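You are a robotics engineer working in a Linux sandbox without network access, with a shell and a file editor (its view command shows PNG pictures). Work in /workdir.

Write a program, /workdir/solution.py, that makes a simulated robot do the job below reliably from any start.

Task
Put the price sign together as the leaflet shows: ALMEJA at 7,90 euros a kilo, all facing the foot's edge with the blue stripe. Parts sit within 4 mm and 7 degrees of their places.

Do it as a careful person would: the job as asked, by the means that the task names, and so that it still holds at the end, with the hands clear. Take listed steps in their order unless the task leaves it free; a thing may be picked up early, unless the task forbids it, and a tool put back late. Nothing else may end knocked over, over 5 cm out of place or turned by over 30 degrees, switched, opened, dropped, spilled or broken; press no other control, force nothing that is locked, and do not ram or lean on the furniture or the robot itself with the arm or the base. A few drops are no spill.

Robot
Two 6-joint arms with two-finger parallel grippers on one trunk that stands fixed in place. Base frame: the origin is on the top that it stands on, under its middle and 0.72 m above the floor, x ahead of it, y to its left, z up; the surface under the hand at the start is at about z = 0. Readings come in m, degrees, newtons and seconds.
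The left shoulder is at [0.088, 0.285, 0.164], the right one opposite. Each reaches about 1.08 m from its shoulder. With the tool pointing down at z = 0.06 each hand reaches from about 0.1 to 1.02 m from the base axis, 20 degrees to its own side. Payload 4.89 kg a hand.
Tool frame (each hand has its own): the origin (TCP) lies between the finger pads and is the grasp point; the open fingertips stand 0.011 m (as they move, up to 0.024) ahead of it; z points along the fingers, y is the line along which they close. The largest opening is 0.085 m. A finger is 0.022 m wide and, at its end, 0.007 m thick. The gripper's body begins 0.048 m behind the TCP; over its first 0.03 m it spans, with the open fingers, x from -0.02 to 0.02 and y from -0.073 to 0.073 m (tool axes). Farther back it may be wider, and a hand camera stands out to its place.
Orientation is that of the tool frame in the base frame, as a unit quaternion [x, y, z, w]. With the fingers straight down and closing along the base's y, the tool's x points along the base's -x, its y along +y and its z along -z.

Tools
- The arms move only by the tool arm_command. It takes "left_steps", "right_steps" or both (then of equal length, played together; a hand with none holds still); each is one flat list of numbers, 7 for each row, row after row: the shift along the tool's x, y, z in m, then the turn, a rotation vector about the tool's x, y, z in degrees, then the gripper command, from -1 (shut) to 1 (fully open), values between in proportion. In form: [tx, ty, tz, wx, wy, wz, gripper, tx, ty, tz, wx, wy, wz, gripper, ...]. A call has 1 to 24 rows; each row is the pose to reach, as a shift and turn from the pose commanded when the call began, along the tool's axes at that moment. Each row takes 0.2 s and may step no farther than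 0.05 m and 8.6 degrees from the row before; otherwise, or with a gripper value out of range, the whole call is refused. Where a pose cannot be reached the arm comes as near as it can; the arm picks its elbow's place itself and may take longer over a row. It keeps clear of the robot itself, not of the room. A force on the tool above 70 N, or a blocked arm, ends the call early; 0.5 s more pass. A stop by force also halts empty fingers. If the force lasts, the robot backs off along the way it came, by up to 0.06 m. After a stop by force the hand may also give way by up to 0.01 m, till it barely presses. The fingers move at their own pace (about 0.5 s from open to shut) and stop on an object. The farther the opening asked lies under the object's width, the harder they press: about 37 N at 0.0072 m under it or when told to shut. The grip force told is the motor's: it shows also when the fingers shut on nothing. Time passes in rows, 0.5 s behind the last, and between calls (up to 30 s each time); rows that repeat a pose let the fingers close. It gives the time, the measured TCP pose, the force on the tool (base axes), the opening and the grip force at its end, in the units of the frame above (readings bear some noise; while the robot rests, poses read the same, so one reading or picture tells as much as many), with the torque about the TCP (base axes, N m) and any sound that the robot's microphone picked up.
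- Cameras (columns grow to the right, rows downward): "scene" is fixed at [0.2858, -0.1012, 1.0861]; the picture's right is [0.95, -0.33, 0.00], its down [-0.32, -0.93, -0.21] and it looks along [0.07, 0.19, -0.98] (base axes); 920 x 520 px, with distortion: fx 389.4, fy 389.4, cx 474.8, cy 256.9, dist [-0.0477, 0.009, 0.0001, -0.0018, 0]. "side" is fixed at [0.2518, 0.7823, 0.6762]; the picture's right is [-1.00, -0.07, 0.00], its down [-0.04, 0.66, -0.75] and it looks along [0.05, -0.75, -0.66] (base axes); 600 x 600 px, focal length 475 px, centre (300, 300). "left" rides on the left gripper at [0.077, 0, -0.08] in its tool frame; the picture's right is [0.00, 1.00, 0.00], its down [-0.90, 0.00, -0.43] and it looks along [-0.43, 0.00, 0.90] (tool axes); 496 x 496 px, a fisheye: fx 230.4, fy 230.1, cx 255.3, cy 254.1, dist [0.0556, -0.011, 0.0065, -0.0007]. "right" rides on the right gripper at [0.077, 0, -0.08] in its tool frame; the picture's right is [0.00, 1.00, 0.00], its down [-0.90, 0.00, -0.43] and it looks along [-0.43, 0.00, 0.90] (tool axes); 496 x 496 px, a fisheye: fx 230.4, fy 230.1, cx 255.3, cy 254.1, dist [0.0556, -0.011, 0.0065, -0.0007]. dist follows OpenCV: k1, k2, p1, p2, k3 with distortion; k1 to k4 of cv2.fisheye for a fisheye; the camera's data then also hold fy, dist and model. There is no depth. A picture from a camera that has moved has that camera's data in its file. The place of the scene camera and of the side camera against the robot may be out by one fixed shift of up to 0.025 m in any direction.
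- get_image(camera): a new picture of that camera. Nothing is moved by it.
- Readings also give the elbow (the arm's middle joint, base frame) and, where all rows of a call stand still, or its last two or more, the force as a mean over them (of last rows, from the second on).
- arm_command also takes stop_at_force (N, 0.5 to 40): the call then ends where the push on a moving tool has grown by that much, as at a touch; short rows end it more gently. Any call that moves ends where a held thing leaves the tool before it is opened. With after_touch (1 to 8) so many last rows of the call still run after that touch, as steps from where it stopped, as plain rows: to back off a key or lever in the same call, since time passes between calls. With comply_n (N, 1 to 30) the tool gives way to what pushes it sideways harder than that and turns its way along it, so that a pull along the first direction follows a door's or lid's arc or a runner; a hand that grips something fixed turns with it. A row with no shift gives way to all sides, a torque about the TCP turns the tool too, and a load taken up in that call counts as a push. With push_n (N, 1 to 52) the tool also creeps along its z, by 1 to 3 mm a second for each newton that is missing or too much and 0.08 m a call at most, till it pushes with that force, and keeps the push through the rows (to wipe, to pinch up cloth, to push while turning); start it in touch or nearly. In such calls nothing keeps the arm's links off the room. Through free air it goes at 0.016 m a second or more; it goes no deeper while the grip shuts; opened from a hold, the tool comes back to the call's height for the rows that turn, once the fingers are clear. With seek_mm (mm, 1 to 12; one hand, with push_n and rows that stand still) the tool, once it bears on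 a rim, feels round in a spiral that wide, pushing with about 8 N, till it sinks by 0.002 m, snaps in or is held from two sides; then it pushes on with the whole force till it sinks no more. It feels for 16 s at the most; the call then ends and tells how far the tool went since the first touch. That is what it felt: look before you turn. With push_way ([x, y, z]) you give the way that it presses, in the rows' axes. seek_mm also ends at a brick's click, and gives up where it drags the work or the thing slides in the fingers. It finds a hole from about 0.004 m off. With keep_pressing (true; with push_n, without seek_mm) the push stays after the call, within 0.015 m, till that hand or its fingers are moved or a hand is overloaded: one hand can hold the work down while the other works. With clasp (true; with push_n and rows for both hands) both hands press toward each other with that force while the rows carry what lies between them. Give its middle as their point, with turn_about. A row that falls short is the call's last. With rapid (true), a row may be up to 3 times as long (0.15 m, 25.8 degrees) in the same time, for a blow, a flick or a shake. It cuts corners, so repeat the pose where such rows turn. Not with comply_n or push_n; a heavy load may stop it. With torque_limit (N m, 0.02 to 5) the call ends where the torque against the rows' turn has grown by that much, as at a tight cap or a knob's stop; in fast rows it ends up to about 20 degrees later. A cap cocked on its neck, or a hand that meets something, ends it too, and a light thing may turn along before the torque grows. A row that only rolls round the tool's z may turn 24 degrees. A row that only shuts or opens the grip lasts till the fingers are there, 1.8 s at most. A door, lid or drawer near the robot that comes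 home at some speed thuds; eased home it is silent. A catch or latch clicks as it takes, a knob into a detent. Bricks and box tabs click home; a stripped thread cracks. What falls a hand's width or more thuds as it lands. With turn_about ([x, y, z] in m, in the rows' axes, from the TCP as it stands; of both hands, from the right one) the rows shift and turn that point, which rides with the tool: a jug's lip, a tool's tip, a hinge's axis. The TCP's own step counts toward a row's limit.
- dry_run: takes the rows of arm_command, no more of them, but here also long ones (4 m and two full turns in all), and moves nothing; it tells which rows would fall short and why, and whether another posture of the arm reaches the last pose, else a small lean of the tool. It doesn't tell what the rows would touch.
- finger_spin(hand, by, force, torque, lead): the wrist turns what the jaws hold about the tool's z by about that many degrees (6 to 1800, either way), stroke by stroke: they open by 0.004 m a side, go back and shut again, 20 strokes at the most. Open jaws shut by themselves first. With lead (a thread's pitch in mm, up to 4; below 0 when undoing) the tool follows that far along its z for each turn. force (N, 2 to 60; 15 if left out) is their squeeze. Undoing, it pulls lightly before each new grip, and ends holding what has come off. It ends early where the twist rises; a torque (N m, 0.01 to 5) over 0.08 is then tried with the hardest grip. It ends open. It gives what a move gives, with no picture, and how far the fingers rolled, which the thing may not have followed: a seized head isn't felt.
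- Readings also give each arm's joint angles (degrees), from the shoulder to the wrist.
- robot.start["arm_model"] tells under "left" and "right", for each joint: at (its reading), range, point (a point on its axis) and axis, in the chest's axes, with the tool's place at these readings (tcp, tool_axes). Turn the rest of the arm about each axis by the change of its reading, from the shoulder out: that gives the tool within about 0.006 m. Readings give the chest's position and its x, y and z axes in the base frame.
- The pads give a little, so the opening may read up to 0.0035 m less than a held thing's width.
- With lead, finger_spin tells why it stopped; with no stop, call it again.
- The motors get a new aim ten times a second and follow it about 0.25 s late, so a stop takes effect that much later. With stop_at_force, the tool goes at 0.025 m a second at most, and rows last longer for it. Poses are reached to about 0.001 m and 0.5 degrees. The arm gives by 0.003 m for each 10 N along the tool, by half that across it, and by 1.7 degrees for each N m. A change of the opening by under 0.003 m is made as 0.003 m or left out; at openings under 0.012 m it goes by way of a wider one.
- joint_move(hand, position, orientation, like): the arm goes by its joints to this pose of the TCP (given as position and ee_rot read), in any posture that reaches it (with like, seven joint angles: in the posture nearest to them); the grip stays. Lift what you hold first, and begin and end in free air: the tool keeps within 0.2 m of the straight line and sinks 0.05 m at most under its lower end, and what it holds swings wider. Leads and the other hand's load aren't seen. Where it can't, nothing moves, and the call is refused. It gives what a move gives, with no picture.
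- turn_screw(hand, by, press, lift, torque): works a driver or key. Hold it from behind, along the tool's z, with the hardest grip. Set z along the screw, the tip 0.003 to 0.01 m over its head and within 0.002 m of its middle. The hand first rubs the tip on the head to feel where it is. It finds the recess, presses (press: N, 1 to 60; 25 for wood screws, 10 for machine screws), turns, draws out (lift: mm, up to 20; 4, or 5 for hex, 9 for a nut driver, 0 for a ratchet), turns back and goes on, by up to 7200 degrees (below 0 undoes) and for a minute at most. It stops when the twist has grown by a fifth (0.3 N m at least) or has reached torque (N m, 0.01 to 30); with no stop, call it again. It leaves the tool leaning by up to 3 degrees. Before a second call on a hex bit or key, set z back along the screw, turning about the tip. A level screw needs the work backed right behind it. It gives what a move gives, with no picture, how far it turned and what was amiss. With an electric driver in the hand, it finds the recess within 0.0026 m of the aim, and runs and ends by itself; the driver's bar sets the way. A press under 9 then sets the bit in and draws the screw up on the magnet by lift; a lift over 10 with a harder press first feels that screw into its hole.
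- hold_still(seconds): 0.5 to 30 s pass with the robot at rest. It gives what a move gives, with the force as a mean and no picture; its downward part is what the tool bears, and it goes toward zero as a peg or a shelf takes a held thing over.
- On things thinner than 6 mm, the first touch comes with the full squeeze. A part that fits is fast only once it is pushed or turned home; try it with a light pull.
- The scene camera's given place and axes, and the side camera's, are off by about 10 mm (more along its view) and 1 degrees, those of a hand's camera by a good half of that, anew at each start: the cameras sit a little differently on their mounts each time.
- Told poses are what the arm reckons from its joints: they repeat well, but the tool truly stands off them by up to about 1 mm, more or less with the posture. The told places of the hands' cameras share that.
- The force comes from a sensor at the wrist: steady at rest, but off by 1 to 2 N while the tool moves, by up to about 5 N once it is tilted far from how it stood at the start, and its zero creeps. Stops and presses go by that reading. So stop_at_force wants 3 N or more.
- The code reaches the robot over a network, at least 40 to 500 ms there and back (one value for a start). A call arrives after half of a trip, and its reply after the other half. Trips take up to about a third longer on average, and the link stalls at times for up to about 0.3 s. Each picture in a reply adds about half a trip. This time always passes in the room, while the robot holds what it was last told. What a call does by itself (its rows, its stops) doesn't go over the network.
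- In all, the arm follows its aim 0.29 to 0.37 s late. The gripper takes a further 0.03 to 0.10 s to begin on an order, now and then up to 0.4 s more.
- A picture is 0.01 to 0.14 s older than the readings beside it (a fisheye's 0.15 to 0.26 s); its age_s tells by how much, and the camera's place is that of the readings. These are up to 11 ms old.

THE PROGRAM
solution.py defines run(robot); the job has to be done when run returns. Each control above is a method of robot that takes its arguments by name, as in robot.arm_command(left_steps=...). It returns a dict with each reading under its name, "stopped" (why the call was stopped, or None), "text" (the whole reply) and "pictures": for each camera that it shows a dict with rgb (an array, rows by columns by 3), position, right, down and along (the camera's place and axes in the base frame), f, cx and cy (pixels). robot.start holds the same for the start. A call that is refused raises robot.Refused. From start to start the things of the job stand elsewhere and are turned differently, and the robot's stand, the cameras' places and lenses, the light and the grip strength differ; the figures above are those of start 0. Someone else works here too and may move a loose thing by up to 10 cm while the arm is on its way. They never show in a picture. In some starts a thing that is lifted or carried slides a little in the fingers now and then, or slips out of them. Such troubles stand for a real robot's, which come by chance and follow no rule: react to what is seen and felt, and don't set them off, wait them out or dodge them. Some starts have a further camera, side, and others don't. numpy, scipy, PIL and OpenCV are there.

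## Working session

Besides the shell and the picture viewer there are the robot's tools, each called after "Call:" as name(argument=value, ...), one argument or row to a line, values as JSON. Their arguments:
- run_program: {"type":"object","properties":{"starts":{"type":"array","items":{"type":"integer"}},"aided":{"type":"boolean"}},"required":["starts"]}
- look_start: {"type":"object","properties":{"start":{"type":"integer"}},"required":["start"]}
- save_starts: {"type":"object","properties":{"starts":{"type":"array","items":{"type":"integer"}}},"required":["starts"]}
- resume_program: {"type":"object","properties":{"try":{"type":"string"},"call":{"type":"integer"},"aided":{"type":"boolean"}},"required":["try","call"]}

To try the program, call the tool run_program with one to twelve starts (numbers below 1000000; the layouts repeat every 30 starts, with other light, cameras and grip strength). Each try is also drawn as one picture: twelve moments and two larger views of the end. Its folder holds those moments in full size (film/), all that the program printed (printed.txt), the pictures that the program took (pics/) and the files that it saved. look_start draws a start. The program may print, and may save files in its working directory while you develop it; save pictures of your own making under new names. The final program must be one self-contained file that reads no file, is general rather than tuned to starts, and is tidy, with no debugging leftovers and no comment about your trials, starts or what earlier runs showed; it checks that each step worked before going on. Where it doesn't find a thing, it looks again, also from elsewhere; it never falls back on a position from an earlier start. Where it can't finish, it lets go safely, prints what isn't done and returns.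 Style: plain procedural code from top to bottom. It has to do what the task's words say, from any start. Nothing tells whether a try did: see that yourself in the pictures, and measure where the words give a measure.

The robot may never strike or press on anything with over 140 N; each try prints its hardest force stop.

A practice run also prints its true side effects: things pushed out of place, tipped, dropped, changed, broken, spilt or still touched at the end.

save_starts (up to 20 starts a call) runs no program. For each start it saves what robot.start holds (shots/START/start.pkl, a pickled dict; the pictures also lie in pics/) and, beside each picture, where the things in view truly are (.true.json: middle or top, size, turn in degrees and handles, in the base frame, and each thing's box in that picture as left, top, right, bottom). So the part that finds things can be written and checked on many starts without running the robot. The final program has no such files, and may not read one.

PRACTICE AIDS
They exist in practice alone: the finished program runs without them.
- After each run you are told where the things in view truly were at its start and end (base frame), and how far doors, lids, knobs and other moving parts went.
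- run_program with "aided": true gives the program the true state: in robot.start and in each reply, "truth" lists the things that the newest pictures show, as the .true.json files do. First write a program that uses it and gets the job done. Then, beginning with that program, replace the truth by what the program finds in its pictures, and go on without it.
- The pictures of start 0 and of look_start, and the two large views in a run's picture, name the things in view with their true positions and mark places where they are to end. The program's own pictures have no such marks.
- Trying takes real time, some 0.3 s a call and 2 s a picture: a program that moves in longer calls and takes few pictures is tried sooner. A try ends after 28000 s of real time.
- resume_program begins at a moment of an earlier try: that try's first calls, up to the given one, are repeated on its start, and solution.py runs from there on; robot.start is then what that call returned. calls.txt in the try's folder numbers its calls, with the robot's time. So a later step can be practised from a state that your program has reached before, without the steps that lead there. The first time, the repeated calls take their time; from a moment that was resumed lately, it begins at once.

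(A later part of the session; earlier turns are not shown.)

Call:
run_program(
  starts=[0,1,2,3,4,8,10,11,13,19,20,25],
  aided=true,
)

```text
start 0: the program ran to its end; ended at 52 s after 21 calls; force stops 0; side effects: none; picture: runs/007_start0/film.png
truly, at the start (base frame, m): sign foot middle [0.311, 0.051, 0.02], turned -175.0 degrees; sign stem middle [0.246, -0.069, 0.006], turned -124.0 degrees; tile holder middle [0.208, -0.255, 0.039], turned -61.0 degrees; clam name plate middle [0.432, -0.229, 0.033], turned -91.0 degrees; seven tile middle [0.307, 0.22, 0.044], turned -63.0 degrees; nine tile middle [0.383, 0.258, 0.044], turned -63.0 degrees; zero tile middle [0.198, 0.248, 0.044], turned -63.0 degrees; kilo tile middle [0.274, 0.286, 0.044], turned -63.0 degrees; leaflet middle [0.575, 0.195, 0.133], turned -102.0 degrees; two tile middle [0.35, 0.324, 0.044], turned -63.0 degrees; mussel name plate middle [0.347, -0.227, 0.033], turned -91.0 degrees; plate block middle [0.337, -0.227, 0.02], turned -91.0 degrees; tile block middle [0.29, 0.253, 0.011], turned -63.0 degrees
truly, at the end (base frame, m): sign foot middle [0.311, 0.051, 0.02], turned -175.0 degrees; sign stem middle [0.246, -0.069, 0.006], turned -124.0 degrees; tile holder middle [0.208, -0.255, 0.039], turned -61.0 degrees; clam name plate middle [0.432, -0.229, 0.033], turned -91.0 degrees; seven tile middle [0.307, 0.22, 0.044], turned -63.0 degrees; nine tile middle [0.383, 0.258, 0.044], turned -63.0 degrees; zero tile middle [0.198, 0.248, 0.044], turned -63.0 degrees; kilo tile middle [0.274, 0.286, 0.044], turned -63.0 degrees; two tile middle [0.35, 0.324, 0.044], turned -63.0 degrees; leaflet middle [0.575, 0.195, 0.133], turned -102.0 degrees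; mussel name plate middle [0.347, -0.227, 0.033], turned -91.0 degrees; plate block middle [0.337, -0.227, 0.02], turned -91.0 degrees; tile block middle [0.29, 0.253, 0.011], turned -63.0 degrees

start 1: the program ran to its end; ended at 52 s after 21 calls; force stops 0; side effects: none; picture: runs/007_start1/film.png
truly, at the start (base frame, m): sign foot middle [0.256, -0.053, 0.02], turned -178.0 degrees; sign stem middle [0.182, -0.15, 0.006], turned -87.0 degrees; tile holder middle [0.227, -0.22, 0.043], turned 112.0 degrees; clam name plate middle [0.378, -0.396, 0.033], turned -105.0 degrees; seven tile middle [0.244, 0.101, 0.044], turned -75.0 degrees; nine tile middle [0.326, 0.123, 0.044], turned -75.0 degrees; zero tile middle [0.143, 0.15, 0.044], turned -75.0 degrees; kilo tile middle [0.225, 0.173, 0.044], turned -75.0 degrees; leaflet middle [0.613, -0.149, 0.133], turned -93.0 degrees; two tile middle [0.307, 0.195, 0.044], turned -75.0 degrees; mussel name plate middle [0.296, -0.373, 0.033], turned -105.0 degrees
truly, at the end (base frame, m): sign foot middle [0.256, -0.053, 0.02], turned -178.0 degrees; sign stem middle [0.182, -0.15, 0.006], turned -87.0 degrees; tile holder middle [0.227, -0.22, 0.043], turned 112.0 degrees; clam name plate middle [0.378, -0.396, 0.033], turned -105.0 degrees; seven tile middle [0.244, 0.101, 0.044], turned -75.0 degrees; nine tile middle [0.326, 0.123, 0.044], turned -75.0 degrees; zero tile middle [0.143, 0.15, 0.044], turned -75.0 degrees; kilo tile middle [0.225, 0.173, 0.044], turned -75.0 degrees; mussel name plate middle [0.296, -0.373, 0.033], turned -105.0 degrees; plate block middle [0.286, -0.37, 0.02], turned -105.0 degrees; leaflet middle [0.613, -0.149, 0.133], turned -93.0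 degrees; two tile middle [0.307, 0.195, 0.044], turned -75.0 degrees

start 2: the program ran to its end; ended at 57 s after 21 calls; force stops 0; side effects: none; picture: runs/007_start2/film.png
truly, at the start (base frame, m): sign foot middle [0.203, -0.052, 0.02], turned -33.0 degrees; sign stem middle [0.396, -0.074, 0.006], turned -115.0 degrees; tile holder middle [0.245, -0.303, 0.036], turned -93.0 degrees; clam name plate middle [0.378, -0.352, 0.033], turned -93.0 degrees; seven tile middle [0.377, 0.131, 0.044], turned -95.0 degrees; nine tile middle [0.462, 0.124, 0.044], turned -95.0 degrees; zero tile middle [0.299, 0.212, 0.044], turned -95.0 degrees; kilo tile middle [0.383, 0.205, 0.044], turned -95.0 degrees; leaflet middle [0.594, -0.14, 0.133], turned -91.0 degrees; two tile middle [0.468, 0.198, 0.044], turned -95.0 degrees; mussel name plate middle [0.297, -0.348, 0.033], turned -93.0 degrees; tile block middle [0.38, 0.168, 0.011], turned -95.0 degrees; four tile middle [0.292, 0.139, 0.044], turned -95.0 degrees; plate block middle [0.283, -0.347, 0.02], turned -93.0 degrees
truly, at the end (base frame, m): sign foot middle [0.203, -0.052, 0.02], turned -33.0 degrees; sign stem middle [0.396, -0.074, 0.006], turned -115.0 degrees; tile holder middle [0.245, -0.303, 0.036], turned -93.0 degrees; clam name plate middle [0.378, -0.352, 0.033], turned -93.0 degrees; seven tile middle [0.377, 0.131, 0.044], turned -95.0 degrees; nine tile middle [0.462, 0.124, 0.044], turned -95.0 degrees; zero tile middle [0.299, 0.212, 0.044], turned -95.0 degrees; kilo tile middle [0.383, 0.205, 0.044], turned -95.0 degrees; mussel name plate middle [0.297, -0.348, 0.033], turned -93.0 degrees; two tile middle [0.468, 0.198, 0.044], turned -95.0 degrees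; leaflet middle [0.594, -0.14, 0.133], turned -91.0 degrees; plate block middle [0.283, -0.347, 0.02], turned -93.0 degrees; tile block middle [0.38, 0.168, 0.011], turned -95.0 degrees

start 3: the program ran to its end; ended at 52 s after 21 calls; force stops 0; side effects: none; picture: runs/007_start3/film.png
truly, at the start (base frame, m): sign foot middle [0.251, 0.035, 0.02], turned -151.0 degrees; sign stem middle [0.259, -0.093, 0.006], turned -94.0 degrees; tile holder middle [0.056, -0.231, 0.017], turned -92.0 degrees; clam name plate middle [0.377, -0.287, 0.033], turned -101.0 degrees; seven tile middle [0.361, 0.212, 0.044], turned -98.0 degrees; nine tile middle [0.445, 0.2, 0.044], turned -98.0 degrees; zero tile middle [0.287, 0.296, 0.044], turned -98.0 degrees; kilo tile middle [0.371, 0.285, 0.044], turned -98.0 degrees; leaflet middle [0.618, -0.03, 0.133], turned -88.0 degrees; two tile middle [0.455, 0.274, 0.044], turned -98.0 degrees; mussel name plate middle [0.293, -0.271, 0.033], turned -101.0 degrees
truly, at the end (base frame, m): sign foot middle [0.251, 0.035, 0.02], turned -151.0 degrees; sign stem middle [0.259, -0.093, 0.006], turned -94.0 degrees; tile holder middle [0.056, -0.231, 0.017], turned -92.0 degrees; clam name plate middle [0.377, -0.287, 0.033], turned -101.0 degrees; seven tile middle [0.361, 0.212, 0.044], turned -98.0 degrees; nine tile middle [0.445, 0.2, 0.044], turned -98.0 degrees; zero tile middle [0.287, 0.296, 0.044], turned -98.0 degrees; kilo tile middle [0.371, 0.285, 0.044], turned -98.0 degrees; two tile middle [0.455, 0.274, 0.044], turned -98.0 degrees; mussel name plate middle [0.293, -0.271, 0.033], turned -101.0 degrees; tile block middle [0.366, 0.248, 0.011], turned -98.0 degrees; four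 tile middle [0.277, 0.223, 0.044], turned -98.0 degrees; plate block middle [0.283, -0.269, 0.02], turned -101.0 degrees

start 4: the program ran to its end; ended at 50 s after 21 calls; force stops 0; side effects: none; picture: runs/007_start4/film.png
truly, at the start (base frame, m): sign foot middle [0.301, -0.032, 0.02], turned -167.0 degrees; sign stem middle [0.326, -0.159, 0.006], turned -79.0 degrees; tile holder middle [0.202, -0.247, 0.053], turned -44.0 degrees; clam name plate middle [0.388, -0.316, 0.033], turned -85.0 degrees; seven tile middle [0.382, 0.134, 0.044], turned -89.0 degrees; nine tile middle [0.467, 0.135, 0.044], turned -89.0 degrees; zero tile middle [0.296, 0.207, 0.044], turned -89.0 degrees; kilo tile middle [0.381, 0.208, 0.044], turned -89.0 degrees; leaflet middle [0.605, 0.003, 0.133], turned -90.0 degrees; two tile middle [0.466, 0.209, 0.044], turned -89.0 degrees; mussel name plate middle [0.304, -0.324, 0.033], turned -85.0 degrees; plate block middle [0.294, -0.325, 0.02], turned -85.0 degrees; tile block middle [0.381, 0.171, 0.011], turned -89.0 degrees
truly, at the end (base frame, m): sign foot middle [0.301, -0.032, 0.02], turned -167.0 degrees; sign stem middle [0.326, -0.159, 0.006], turned -79.0 degrees; tile holder middle [0.202, -0.247, 0.053], turned -44.0 degrees; clam name plate middle [0.388, -0.316, 0.033], turned -85.0 degrees; seven tile middle [0.382, 0.134, 0.044], turned -89.0 degrees; nine tile middle [0.467, 0.135, 0.044], turned -89.0 degrees; zero tile middle [0.296, 0.207, 0.044], turned -89.0 degrees; kilo tile middle [0.381, 0.208, 0.044], turned -89.0 degrees; two tile middle [0.466, 0.209, 0.044], turned -89.0 degrees; mussel name plate middle [0.304, -0.324, 0.033], turned -85.0 degrees; plate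 block middle [0.294, -0.325, 0.02], turned -85.0 degrees; tile block middle [0.381, 0.171, 0.011], turned -89.0 degrees

start 8: the program ran to its end; ended at 55 s after 21 calls; force stops 0; side effects: none; picture: runs/007_start8/film.png
truly, at the start (base frame, m): sign foot middle [0.199, -0.042, 0.02], turned -7.0 degrees; sign stem middle [0.246, -0.173, 0.006], turned -95.0 degrees; tile holder middle [0.181, -0.263, 0.028], turned 41.0 degrees; clam name plate middle [0.434, -0.417, 0.033], turned -103.0 degrees; seven tile middle [0.257, 0.139, 0.044], turned -109.0 degrees; nine tile middle [0.338, 0.112, 0.044], turned -109.0 degrees; zero tile middle [0.201, 0.237, 0.044], turned -109.0 degrees; kilo tile middle [0.281, 0.209, 0.044], turned -109.0 degrees; leaflet middle [0.57, -0.008, 0.133], turned -85.0 degrees; two tile middle [0.362, 0.182, 0.044], turned -109.0 degrees; tile block middle [0.269, 0.174, 0.011], turned -109.0 degrees; mussel name plate middle [0.351, -0.398, 0.033], turned -103.0 degrees; four tile middle [0.177, 0.167, 0.044], turned -109.0 degrees; plate block middle [0.341, -0.395, 0.02], turned -103.0 degrees
truly, at the end (base frame, m): sign foot middle [0.199, -0.042, 0.02], turned -7.0 degrees; sign stem middle [0.246, -0.173, 0.006], turned -95.0 degrees; tile holder middle [0.181, -0.263, 0.028], turned 41.0 degrees; clam name plate middle [0.434, -0.417, 0.033], turned -103.0 degrees; seven tile middle [0.257, 0.139, 0.044], turned -109.0 degrees; nine tile middle [0.338, 0.112, 0.044], turned -109.0 degrees; zero tile middle [0.201, 0.237, 0.044], turned -109.0 degrees; kilo tile middle [0.281, 0.209, 0.044], turned -109.0 degrees; mussel name plate middle [0.351, -0.398, 0.033], turned -103.0 degrees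; plate block middle [0.341, -0.395, 0.02], turned -103.0 degrees; two tile middle [0.362, 0.182, 0.044], turned -109.0 degrees

start 10: the program ran to its end; ended at 51 s after 21 calls; force stops 0; side effects: none; picture: runs/007_start10/film.png
truly, at the start (base frame, m): sign foot middle [0.342, -0.058, 0.02], turned 44.0 degrees; sign stem middle [0.354, -0.193, 0.006], turned -98.0 degrees; tile holder middle [0.267, -0.204, 0.02], turned -177.0 degrees; clam name plate middle [0.499, -0.365, 0.033], turned -84.0 degrees; seven tile middle [0.281, 0.127, 0.044], turned -96.0 degrees; nine tile middle [0.365, 0.118, 0.044], turned -96.0 degrees; zero tile middle [0.204, 0.209, 0.044], turned -96.0 degrees; kilo tile middle [0.289, 0.2, 0.044], turned -96.0 degrees; leaflet middle [0.605, -0.012, 0.133], turned -87.0 degrees; two tile middle [0.373, 0.191, 0.044], turned -96.0 degrees; mussel name plate middle [0.414, -0.373, 0.033], turned -84.0 degrees; plate block middle [0.404, -0.374, 0.02], turned -84.0 degrees; tile block middle [0.285, 0.163, 0.011], turned -96.0 degrees; four tile middle [0.196, 0.136, 0.044], turned -96.0 degrees
truly, at the end (base frame, m): sign foot middle [0.342, -0.058, 0.02], turned 44.0 degrees; sign stem middle [0.354, -0.193, 0.006], turned -98.0 degrees; tile holder middle [0.267, -0.204, 0.02], turned -177.0 degrees; clam name plate middle [0.499, -0.365, 0.033], turned -84.0 degrees; seven tile middle [0.281, 0.127, 0.044], turned -96.0 degrees; nine tile middle [0.365, 0.118, 0.044], turned -96.0 degrees; zero tile middle [0.204, 0.209, 0.044], turned -96.0 degrees; kilo tile middle [0.289, 0.2, 0.044], turned -96.0 degrees; mussel name plate middle [0.414, -0.373, 0.033], turned -84.0 degrees;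 plate block middle [0.404, -0.374, 0.02], turned -84.0 degrees; two tile middle [0.373, 0.191, 0.044], turned -96.0 degrees

start 11: the program ran to its end; ended at 48 s after 21 calls; force stops 0; side effects: none; picture: runs/007_start11/film.png
truly, at the start (base frame, m): sign foot middle [0.395, -0.057, 0.02], turned -51.0 degrees; sign stem middle [0.218, -0.138, 0.006], turned -90.0 degrees; tile holder middle [0.33, -0.359, 0.034], turned -103.0 degrees; clam name plate middle [0.468, -0.282, 0.019], turned -88.0 degrees; seven tile middle [0.243, 0.119, 0.044], turned -85.0 degrees; nine tile middle [0.328, 0.127, 0.044], turned -85.0 degrees; zero tile middle [0.151, 0.185, 0.044], turned -85.0 degrees; kilo tile middle [0.236, 0.192, 0.044], turned -85.0 degrees; leaflet middle [0.611, -0.032, 0.133], turned -90.0 degrees; mussel name plate middle [0.421, -0.27, 0.018], turned -88.0 degrees; two tile middle [0.321, 0.2, 0.044], turned -85.0 degrees; plate block middle [0.389, -0.293, 0.02], turned -88.0 degrees; tile block middle [0.24, 0.156, 0.011], turned -85.0 degrees
truly, at the end (base frame, m): sign foot middle [0.395, -0.057, 0.02], turned -51.0 degrees; sign stem middle [0.218, -0.138, 0.006], turned -90.0 degrees; tile holder middle [0.33, -0.359, 0.034], turned -103.0 degrees; clam name plate middle [0.468, -0.282, 0.019], turned -88.0 degrees; seven tile middle [0.243, 0.119, 0.044], turned -85.0 degrees; nine tile middle [0.328, 0.127, 0.044], turned -85.0 degrees; zero tile middle [0.151, 0.185, 0.044], turned -85.0 degrees; kilo tile middle [0.236, 0.192, 0.044], turned -85.0 degrees; mussel name plate middle [0.421, -0.27, 0.018], turned -88.0 degrees; plate block middle [0.389, -0.293, 0.02], turned -88.0 degrees;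 two tile middle [0.321, 0.2, 0.044], turned -85.0 degrees

start 13: the program ran to its end; ended at 54 s after 21 calls; force stops 0; side effects: none; picture: runs/007_start13/film.png
truly, at the start (base frame, m): sign foot middle [0.324, 0.016, 0.02], turned -4.0 degrees; sign stem middle [0.317, -0.091, 0.006], turned -78.0 degrees; tile holder middle [0.269, -0.316, 0.036], turned -98.0 degrees; clam name plate middle [0.416, -0.268, 0.033], turned -100.0 degrees; seven tile middle [0.286, 0.14, 0.044], turned -90.0 degrees; nine tile middle [0.371, 0.141, 0.044], turned -90.0 degrees; zero tile middle [0.201, 0.214, 0.044], turned -90.0 degrees; kilo tile middle [0.286, 0.214, 0.044], turned -90.0 degrees; leaflet middle [0.596, 0.011, 0.133], turned -87.0 degrees; mussel name plate middle [0.336, -0.253, 0.033], turned -100.0 degrees; two tile middle [0.371, 0.215, 0.044], turned -90.0 degrees; plate block middle [0.322, -0.251, 0.02], turned -100.0 degrees; tile block middle [0.286, 0.177, 0.011], turned -90.0 degrees
truly, at the end (base frame, m): sign foot middle [0.324, 0.016, 0.02], turned -4.0 degrees; sign stem middle [0.317, -0.091, 0.006], turned -78.0 degrees; tile holder middle [0.269, -0.316, 0.036], turned -98.0 degrees; clam name plate middle [0.416, -0.268, 0.033], turned -100.0 degrees; seven tile middle [0.286, 0.14, 0.044], turned -90.0 degrees; nine tile middle [0.371, 0.141, 0.044], turned -90.0 degrees; zero tile middle [0.201, 0.214, 0.044], turned -90.0 degrees; kilo tile middle [0.286, 0.214, 0.044], turned -90.0 degrees; two tile middle [0.371, 0.215, 0.044], turned -90.0 degrees; mussel name plate middle [0.336, -0.253, 0.033], turned -100.0 degrees; plate block middle [0.322, -0.251, 0.02], turned -100.0 degrees

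start 19: the program ran to its end; ended at 53 s after 21 calls; force stops 0; side effects: none; picture: runs/007_start19/film.png
truly, at the start (base frame, m): sign foot middle [0.292, 0.077, 0.02], turned -172.0 degrees; sign stem middle [0.284, -0.064, 0.006], turned -118.0 degrees; tile holder middle [0.196, -0.158, 0.033], turned -47.0 degrees; clam name plate middle [0.367, -0.285, 0.033], turned -95.0 degrees; seven tile middle [0.314, 0.209, 0.044], turned -84.0 degrees; nine tile middle [0.399, 0.218, 0.044], turned -84.0 degrees; zero tile middle [0.222, 0.273, 0.044], turned -84.0 degrees; kilo tile middle [0.306, 0.282, 0.044], turned -84.0 degrees; leaflet middle [0.589, -0.006, 0.133], turned -94.0 degrees; two tile middle [0.391, 0.292, 0.044], turned -84.0 degrees
truly, at the end (base frame, m): sign foot middle [0.292, 0.077, 0.02], turned -172.0 degrees; sign stem middle [0.284, -0.064, 0.006], turned -118.0 degrees; tile holder middle [0.196, -0.158, 0.033], turned -47.0 degrees; clam name plate middle [0.367, -0.285, 0.033], turned -95.0 degrees; seven tile middle [0.314, 0.209, 0.044], turned -84.0 degrees; nine tile middle [0.399, 0.218, 0.044], turned -84.0 degrees; zero tile middle [0.222, 0.273, 0.044], turned -84.0 degrees; kilo tile middle [0.306, 0.282, 0.044], turned -84.0 degrees; two tile middle [0.391, 0.292, 0.044], turned -84.0 degrees; mussel name plate middle [0.282, -0.277, 0.033], turned -95.0 degrees; tile block middle [0.31, 0.245, 0.011], turned -84.0 degrees; plate block middle [0.272, -0.276, 0.02], turned -95.0 degrees

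start 20: the program ran to its end; ended at 49 s after 21 calls; force stops 0; side effects: none; picture: runs/007_start20/film.png
truly, at the start (base frame, m): sign foot middle [0.355, 0.009, 0.02], turned -173.0 degrees; sign stem middle [0.339, -0.093, 0.006], turned -89.0 degrees; tile holder middle [0.068, -0.171, 0.024], turned 87.0 degrees; clam name plate middle [0.362, -0.306, 0.033], turned -112.0 degrees; seven tile middle [0.301, 0.209, 0.044], turned -57.0 degrees; nine tile middle [0.373, 0.255, 0.044], turned -57.0 degrees; zero tile middle [0.19, 0.225, 0.044], turned -57.0 degrees; kilo tile middle [0.261, 0.271, 0.044], turned -57.0 degrees; leaflet middle [0.599, 0.181, 0.133], turned -87.0 degrees; two tile middle [0.333, 0.317, 0.044], turned -57.0 degrees; mussel name plate middle [0.284, -0.273, 0.033], turned -112.0 degrees; plate block middle [0.274, -0.27, 0.02], turned -112.0 degrees; tile block middle [0.281, 0.24, 0.011], turned -57.0 degrees; four tile middle [0.23, 0.163, 0.044], turned -57.0 degrees
truly, at the end (base frame, m): sign foot middle [0.355, 0.009, 0.02], turned -173.0 degrees; sign stem middle [0.339, -0.093, 0.006], turned -89.0 degrees; tile holder middle [0.068, -0.171, 0.024], turned 87.0 degrees; clam name plate middle [0.362, -0.306, 0.033], turned -112.0 degrees; seven tile middle [0.301, 0.209, 0.044], turned -57.0 degrees; nine tile middle [0.373, 0.255, 0.044], turned -57.0 degrees; zero tile middle [0.19, 0.225, 0.044], turned -57.0 degrees; kilo tile middle [0.261, 0.271, 0.044], turned -57.0 degrees; two tile middle [0.333, 0.317, 0.044], turned -57.0 degrees; leaflet middle [0.599, 0.181, 0.133], turned -87.0 degrees; mussel name plate middle [0.284, -0.273, 0.033], turned -112.0 degrees; plate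 block middle [0.274, -0.27, 0.02], turned -112.0 degrees; tile block middle [0.281, 0.24, 0.011], turned -57.0 degrees

start 25: the program ran to its end; ended at 57 s after 21 calls; force stops 0; side effects: none; picture: runs/007_start25/film.png
truly, at the start (base frame, m): sign foot middle [0.244, -0.151, 0.02], turned 5.0 degrees; sign stem middle [0.298, -0.265, 0.006], turned -93.0 degrees; tile holder middle [0.212, -0.645, 0.026], turned 136.0 degrees; clam name plate middle [0.379, -0.444, 0.033], turned -62.0 degrees; seven tile middle [0.328, 0.033, 0.044], turned -102.0 degrees; nine tile middle [0.411, 0.015, 0.044], turned -102.0 degrees; zero tile middle [0.261, 0.124, 0.044], turned -102.0 degrees; kilo tile middle [0.344, 0.105, 0.044], turned -102.0 degrees; leaflet middle [0.581, -0.16, 0.133], turned -91.0 degrees; two tile middle [0.427, 0.087, 0.044], turned -102.0 degrees; tile block middle [0.336, 0.069, 0.011], turned -102.0 degrees; four tile middle [0.245, 0.051, 0.044], turned -102.0 degrees; mussel name plate middle [0.304, -0.484, 0.033], turned -62.0 degrees; plate block middle [0.295, -0.489, 0.02], turned -62.0 degrees
truly, at the end (base frame, m): sign foot middle [0.244, -0.151, 0.02], turned 5.0 degrees; sign stem middle [0.298, -0.265, 0.006], turned -93.0 degrees; tile holder middle [0.212, -0.645, 0.026], turned 136.0 degrees; clam name plate middle [0.379, -0.444, 0.033], turned -62.0 degrees; seven tile middle [0.328, 0.033, 0.044], turned -102.0 degrees; nine tile middle [0.411, 0.015, 0.044], turned -102.0 degrees; zero tile middle [0.261, 0.124, 0.044], turned -102.0 degrees; kilo tile middle [0.344, 0.105, 0.044], turned -102.0 degrees; mussel name plate middle [0.304, -0.484, 0.033], turned -62.0 degrees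; leaflet middle [0.581, -0.16, 0.133], turned -91.0 degrees; plate block middle [0.295, -0.489, 0.02], turned -62.0 degrees
```

```bash
cd /workdir; ls runs
```

```text
003_start5
004_start5
005_start5
006_start5
007_start0
007_start1
007_start10
007_start11
007_start13
007_start19
007_start2
007_start20
007_start25
007_start3
007_start4
007_start8
```

```bash
cd /workdir && ls && cat src/a_shapes.py
```

```text
all_truth.txt
fake.py
fitdev.py
kin0.py
lib_cam.py
m1.py
m2.py
m3.py
m4.py
mv.py
pics
runs
sheet.py
shots
solution.py
src
start0
t1.py
tmp
"""Puts the price sign together: stem into the foot, holder onto the stem, the ALMEJA plate into
the holder's slot, and the tiles 7, 9, 0 and euro/kg into its pockets.

Every thing is modelled as a set of boxes, and is found by fitting the edges of that model to the
pictures of the two hand cameras. A part is picked with a grip that also suits its place, or else
handed over in the air. The free hand watches each insertion. A pose is a 4 x 4 matrix.
"""
import itertools
from types import SimpleNamespace

import cv2
import numpy as np
from scipy.spatial.transform import Rotation

HANDS = ("left", "right")
OTHER = {"left": "right", "right": "left"}
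UP = np.array([0.0, 0.0, 1.0])
inv = np.linalg.inv
norm = np.linalg.norm


# ---------------------------------------------------------------- poses

def pose(position=(0, 0, 0), axes=np.eye(3)):
    T = np.eye(4)
    T[:3, :3], T[:3, 3] = axes, position
    return T


def shift(x=0.0, y=0.0, z=0.0):
    return pose((x, y, z))


def turn(axis, degrees):
    return pose(axes=Rotation.from_euler(axis, degrees, degrees=True).as_matrix())


def from_twist(twist):
    """The pose for a shift (m) and a rotation vector (rad)."""
    return pose(twist[:3], Rotation.from_rotvec(twist[3:]).as_matrix())


def to_twist(T):
    return np.r_[T[:3, 3], Rotation.from_matrix(T[:3, :3]).as_rotvec()]


def apply(T, points):
    return points @ T[:3, :3].T + T[:3, 3]


def apart(A, B):
    """How far two poses differ, in m and in degrees."""
    twist = to_twist(inv(A) @ B)
    return norm(twist[:3]), np.degrees(norm(twist[3:]))


def unit(v):
    return v / np.maximum(norm(v, axis=-1, keepdims=True), 1e-12)


def grid(*axes):
    return np.array(list(itertools.product(*axes)), float)


# ---------------------------------------------------------------- the things
# A thing's frame: the origin under its middle, x along it, z up, its front toward -y.

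def box(length, depth, z0, z1, x=0.0, y=0.0):
    """A box given in mm, as its lowest and its highest corner in m."""
    return np.array([[x - length / 2, y - depth / 2, z0], [x + length / 2, y + depth / 2, z1]]) / 1000


def sleeve(length, depth, wall, z0, z1, x=0.0, y=0.0):
    """The four walls round a hole of this length and depth."""
    return ([box(length + 2 * wall, wall, z0, z1, x, y + s * (depth + wall) / 2) for s in (-1, 1)]
            + [box(wall, depth, z0, z1, x + s * (length + wall) / 2, y) for s in (-1, 1)])


POCKETS_X = (-67.5, -22.5, 22.5, 67.5)
TILE_SLEEVES = grid((-37, 37), (-85, 0, 85))
PLATE_SLEEVES = grid((0,), (10, 95))
STRIPE = box(160, 14, 10, 10.1, y=-46.5)

# The shapes as they look.
SHAPES = {
    "foot": [box(170, 115, 0, 10)] + sleeve(27, 15, 2.7, 10, 40, y=7),
    "stem": [box(24, 12, 0, 105)],
    "holder": ([box(182, 48, 24.5, 29.3), box(174.6, 13, 29.3, 73, y=16.7)]
               + sleeve(27.2, 15, 2.6, 0, 24.5, y=7) + sleeve(153.4, 8.4, 1.6, 29.3, 40.7, y=-16.5)
               + [wall for x in POCKETS_X for wall in sleeve(33.6, 9.4, 1.7, 73, 86, x, 16.7)]),
    "plate": [box(170, 6, 11.5, 46), box(150, 6, 0, 11.5)],
    "tile": [box(41, 6, 13, 65), box(30, 6, 0, 13)],
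    "tile block": ([box(140, 220, 0, 10)]
                   + [wall for x, y in TILE_SLEEVES for wall in sleeve(33.6, 9.4, 1.7, 10, 21, x, y)]),
    "plate block": ([box(200, 250, 0, 8), box(21, 10, 8, 40, y=-85)]
                    + [wall for x, y in PLATE_SLEEVES for wall in sleeve(153.4, 8.4, 1.6, 8, 19, x, y)]),
    "leaflet": [box(420, 2, 0, 323)],
}

# The shapes to keep clear of, with their holes filled.
BULKS = dict(SHAPES, **{
    "foot": [box(170, 115, 0, 10), box(32.4, 20.4, 10, 40, y=7)],
    "holder": SHAPES["holder"][:2] + [box(32.4, 20.2, 0, 24.5, y=7), box(156.6, 11.6, 29.3, 40.7, y=-16.5),
                                      box(172, 13, 73, 86, y=16.7)],
    "tile block": [box(140, 220, 0, 10)] + [box(37, 13, 10, 21, x, y) for x, y in TILE_SLEEVES],
    "plate block": SHAPES["plate block"][:2] + [box(157, 12, 8, 19, x, y) for x, y in PLATE_SLEEVES],
    "leaflet": [box(430, 120, 0, 328, y=55)],
})

# The steps of the leaflet: the part, what takes it, its pose there, and how deep it goes in (m).
STEPS = {
    "stem": ("foot", shift(0, 0.007, 0.010), 0.030),
    "holder": ("stem", shift(0, -0.007, 0.0805), 0.0245),
    "ALMEJA plate": ("holder", shift(0, -0.0165, 0.0293), 0.0114),
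    **{f"{glyph} tile": ("holder", shift(x / 1000, 0.0167, 0.073), 0.013)
       for glyph, x in zip(("7", "9", "0", "kg"), POCKETS_X)},
}


def kind_of(name):
    return name if name in SHAPES else name.split()[-1]


def middle_of(name):
    corners = np.reshape(SHAPES[kind_of(name)], (-1, 3))
    return (corners.min(0) + corners.max(0)) / 2


def box_distance(boxes, points):
    """The signed distance of each point from the nearest box."""
    best = np.full(points.shape[:-1], np.inf)
    for low, high in boxes:
        out = np.abs(points - (low + high) / 2) - (high - low) / 2
        x, y, z = out[..., 0], out[..., 1], out[..., 2]
        outside = np.sqrt(np.maximum(x, 0) ** 2 + np.maximum(y, 0) ** 2 + np.maximum(z, 0) ** 2)
        best = np.minimum(best, outside + np.minimum(np.maximum(np.maximum(x, y), z), 0))
    return best
```

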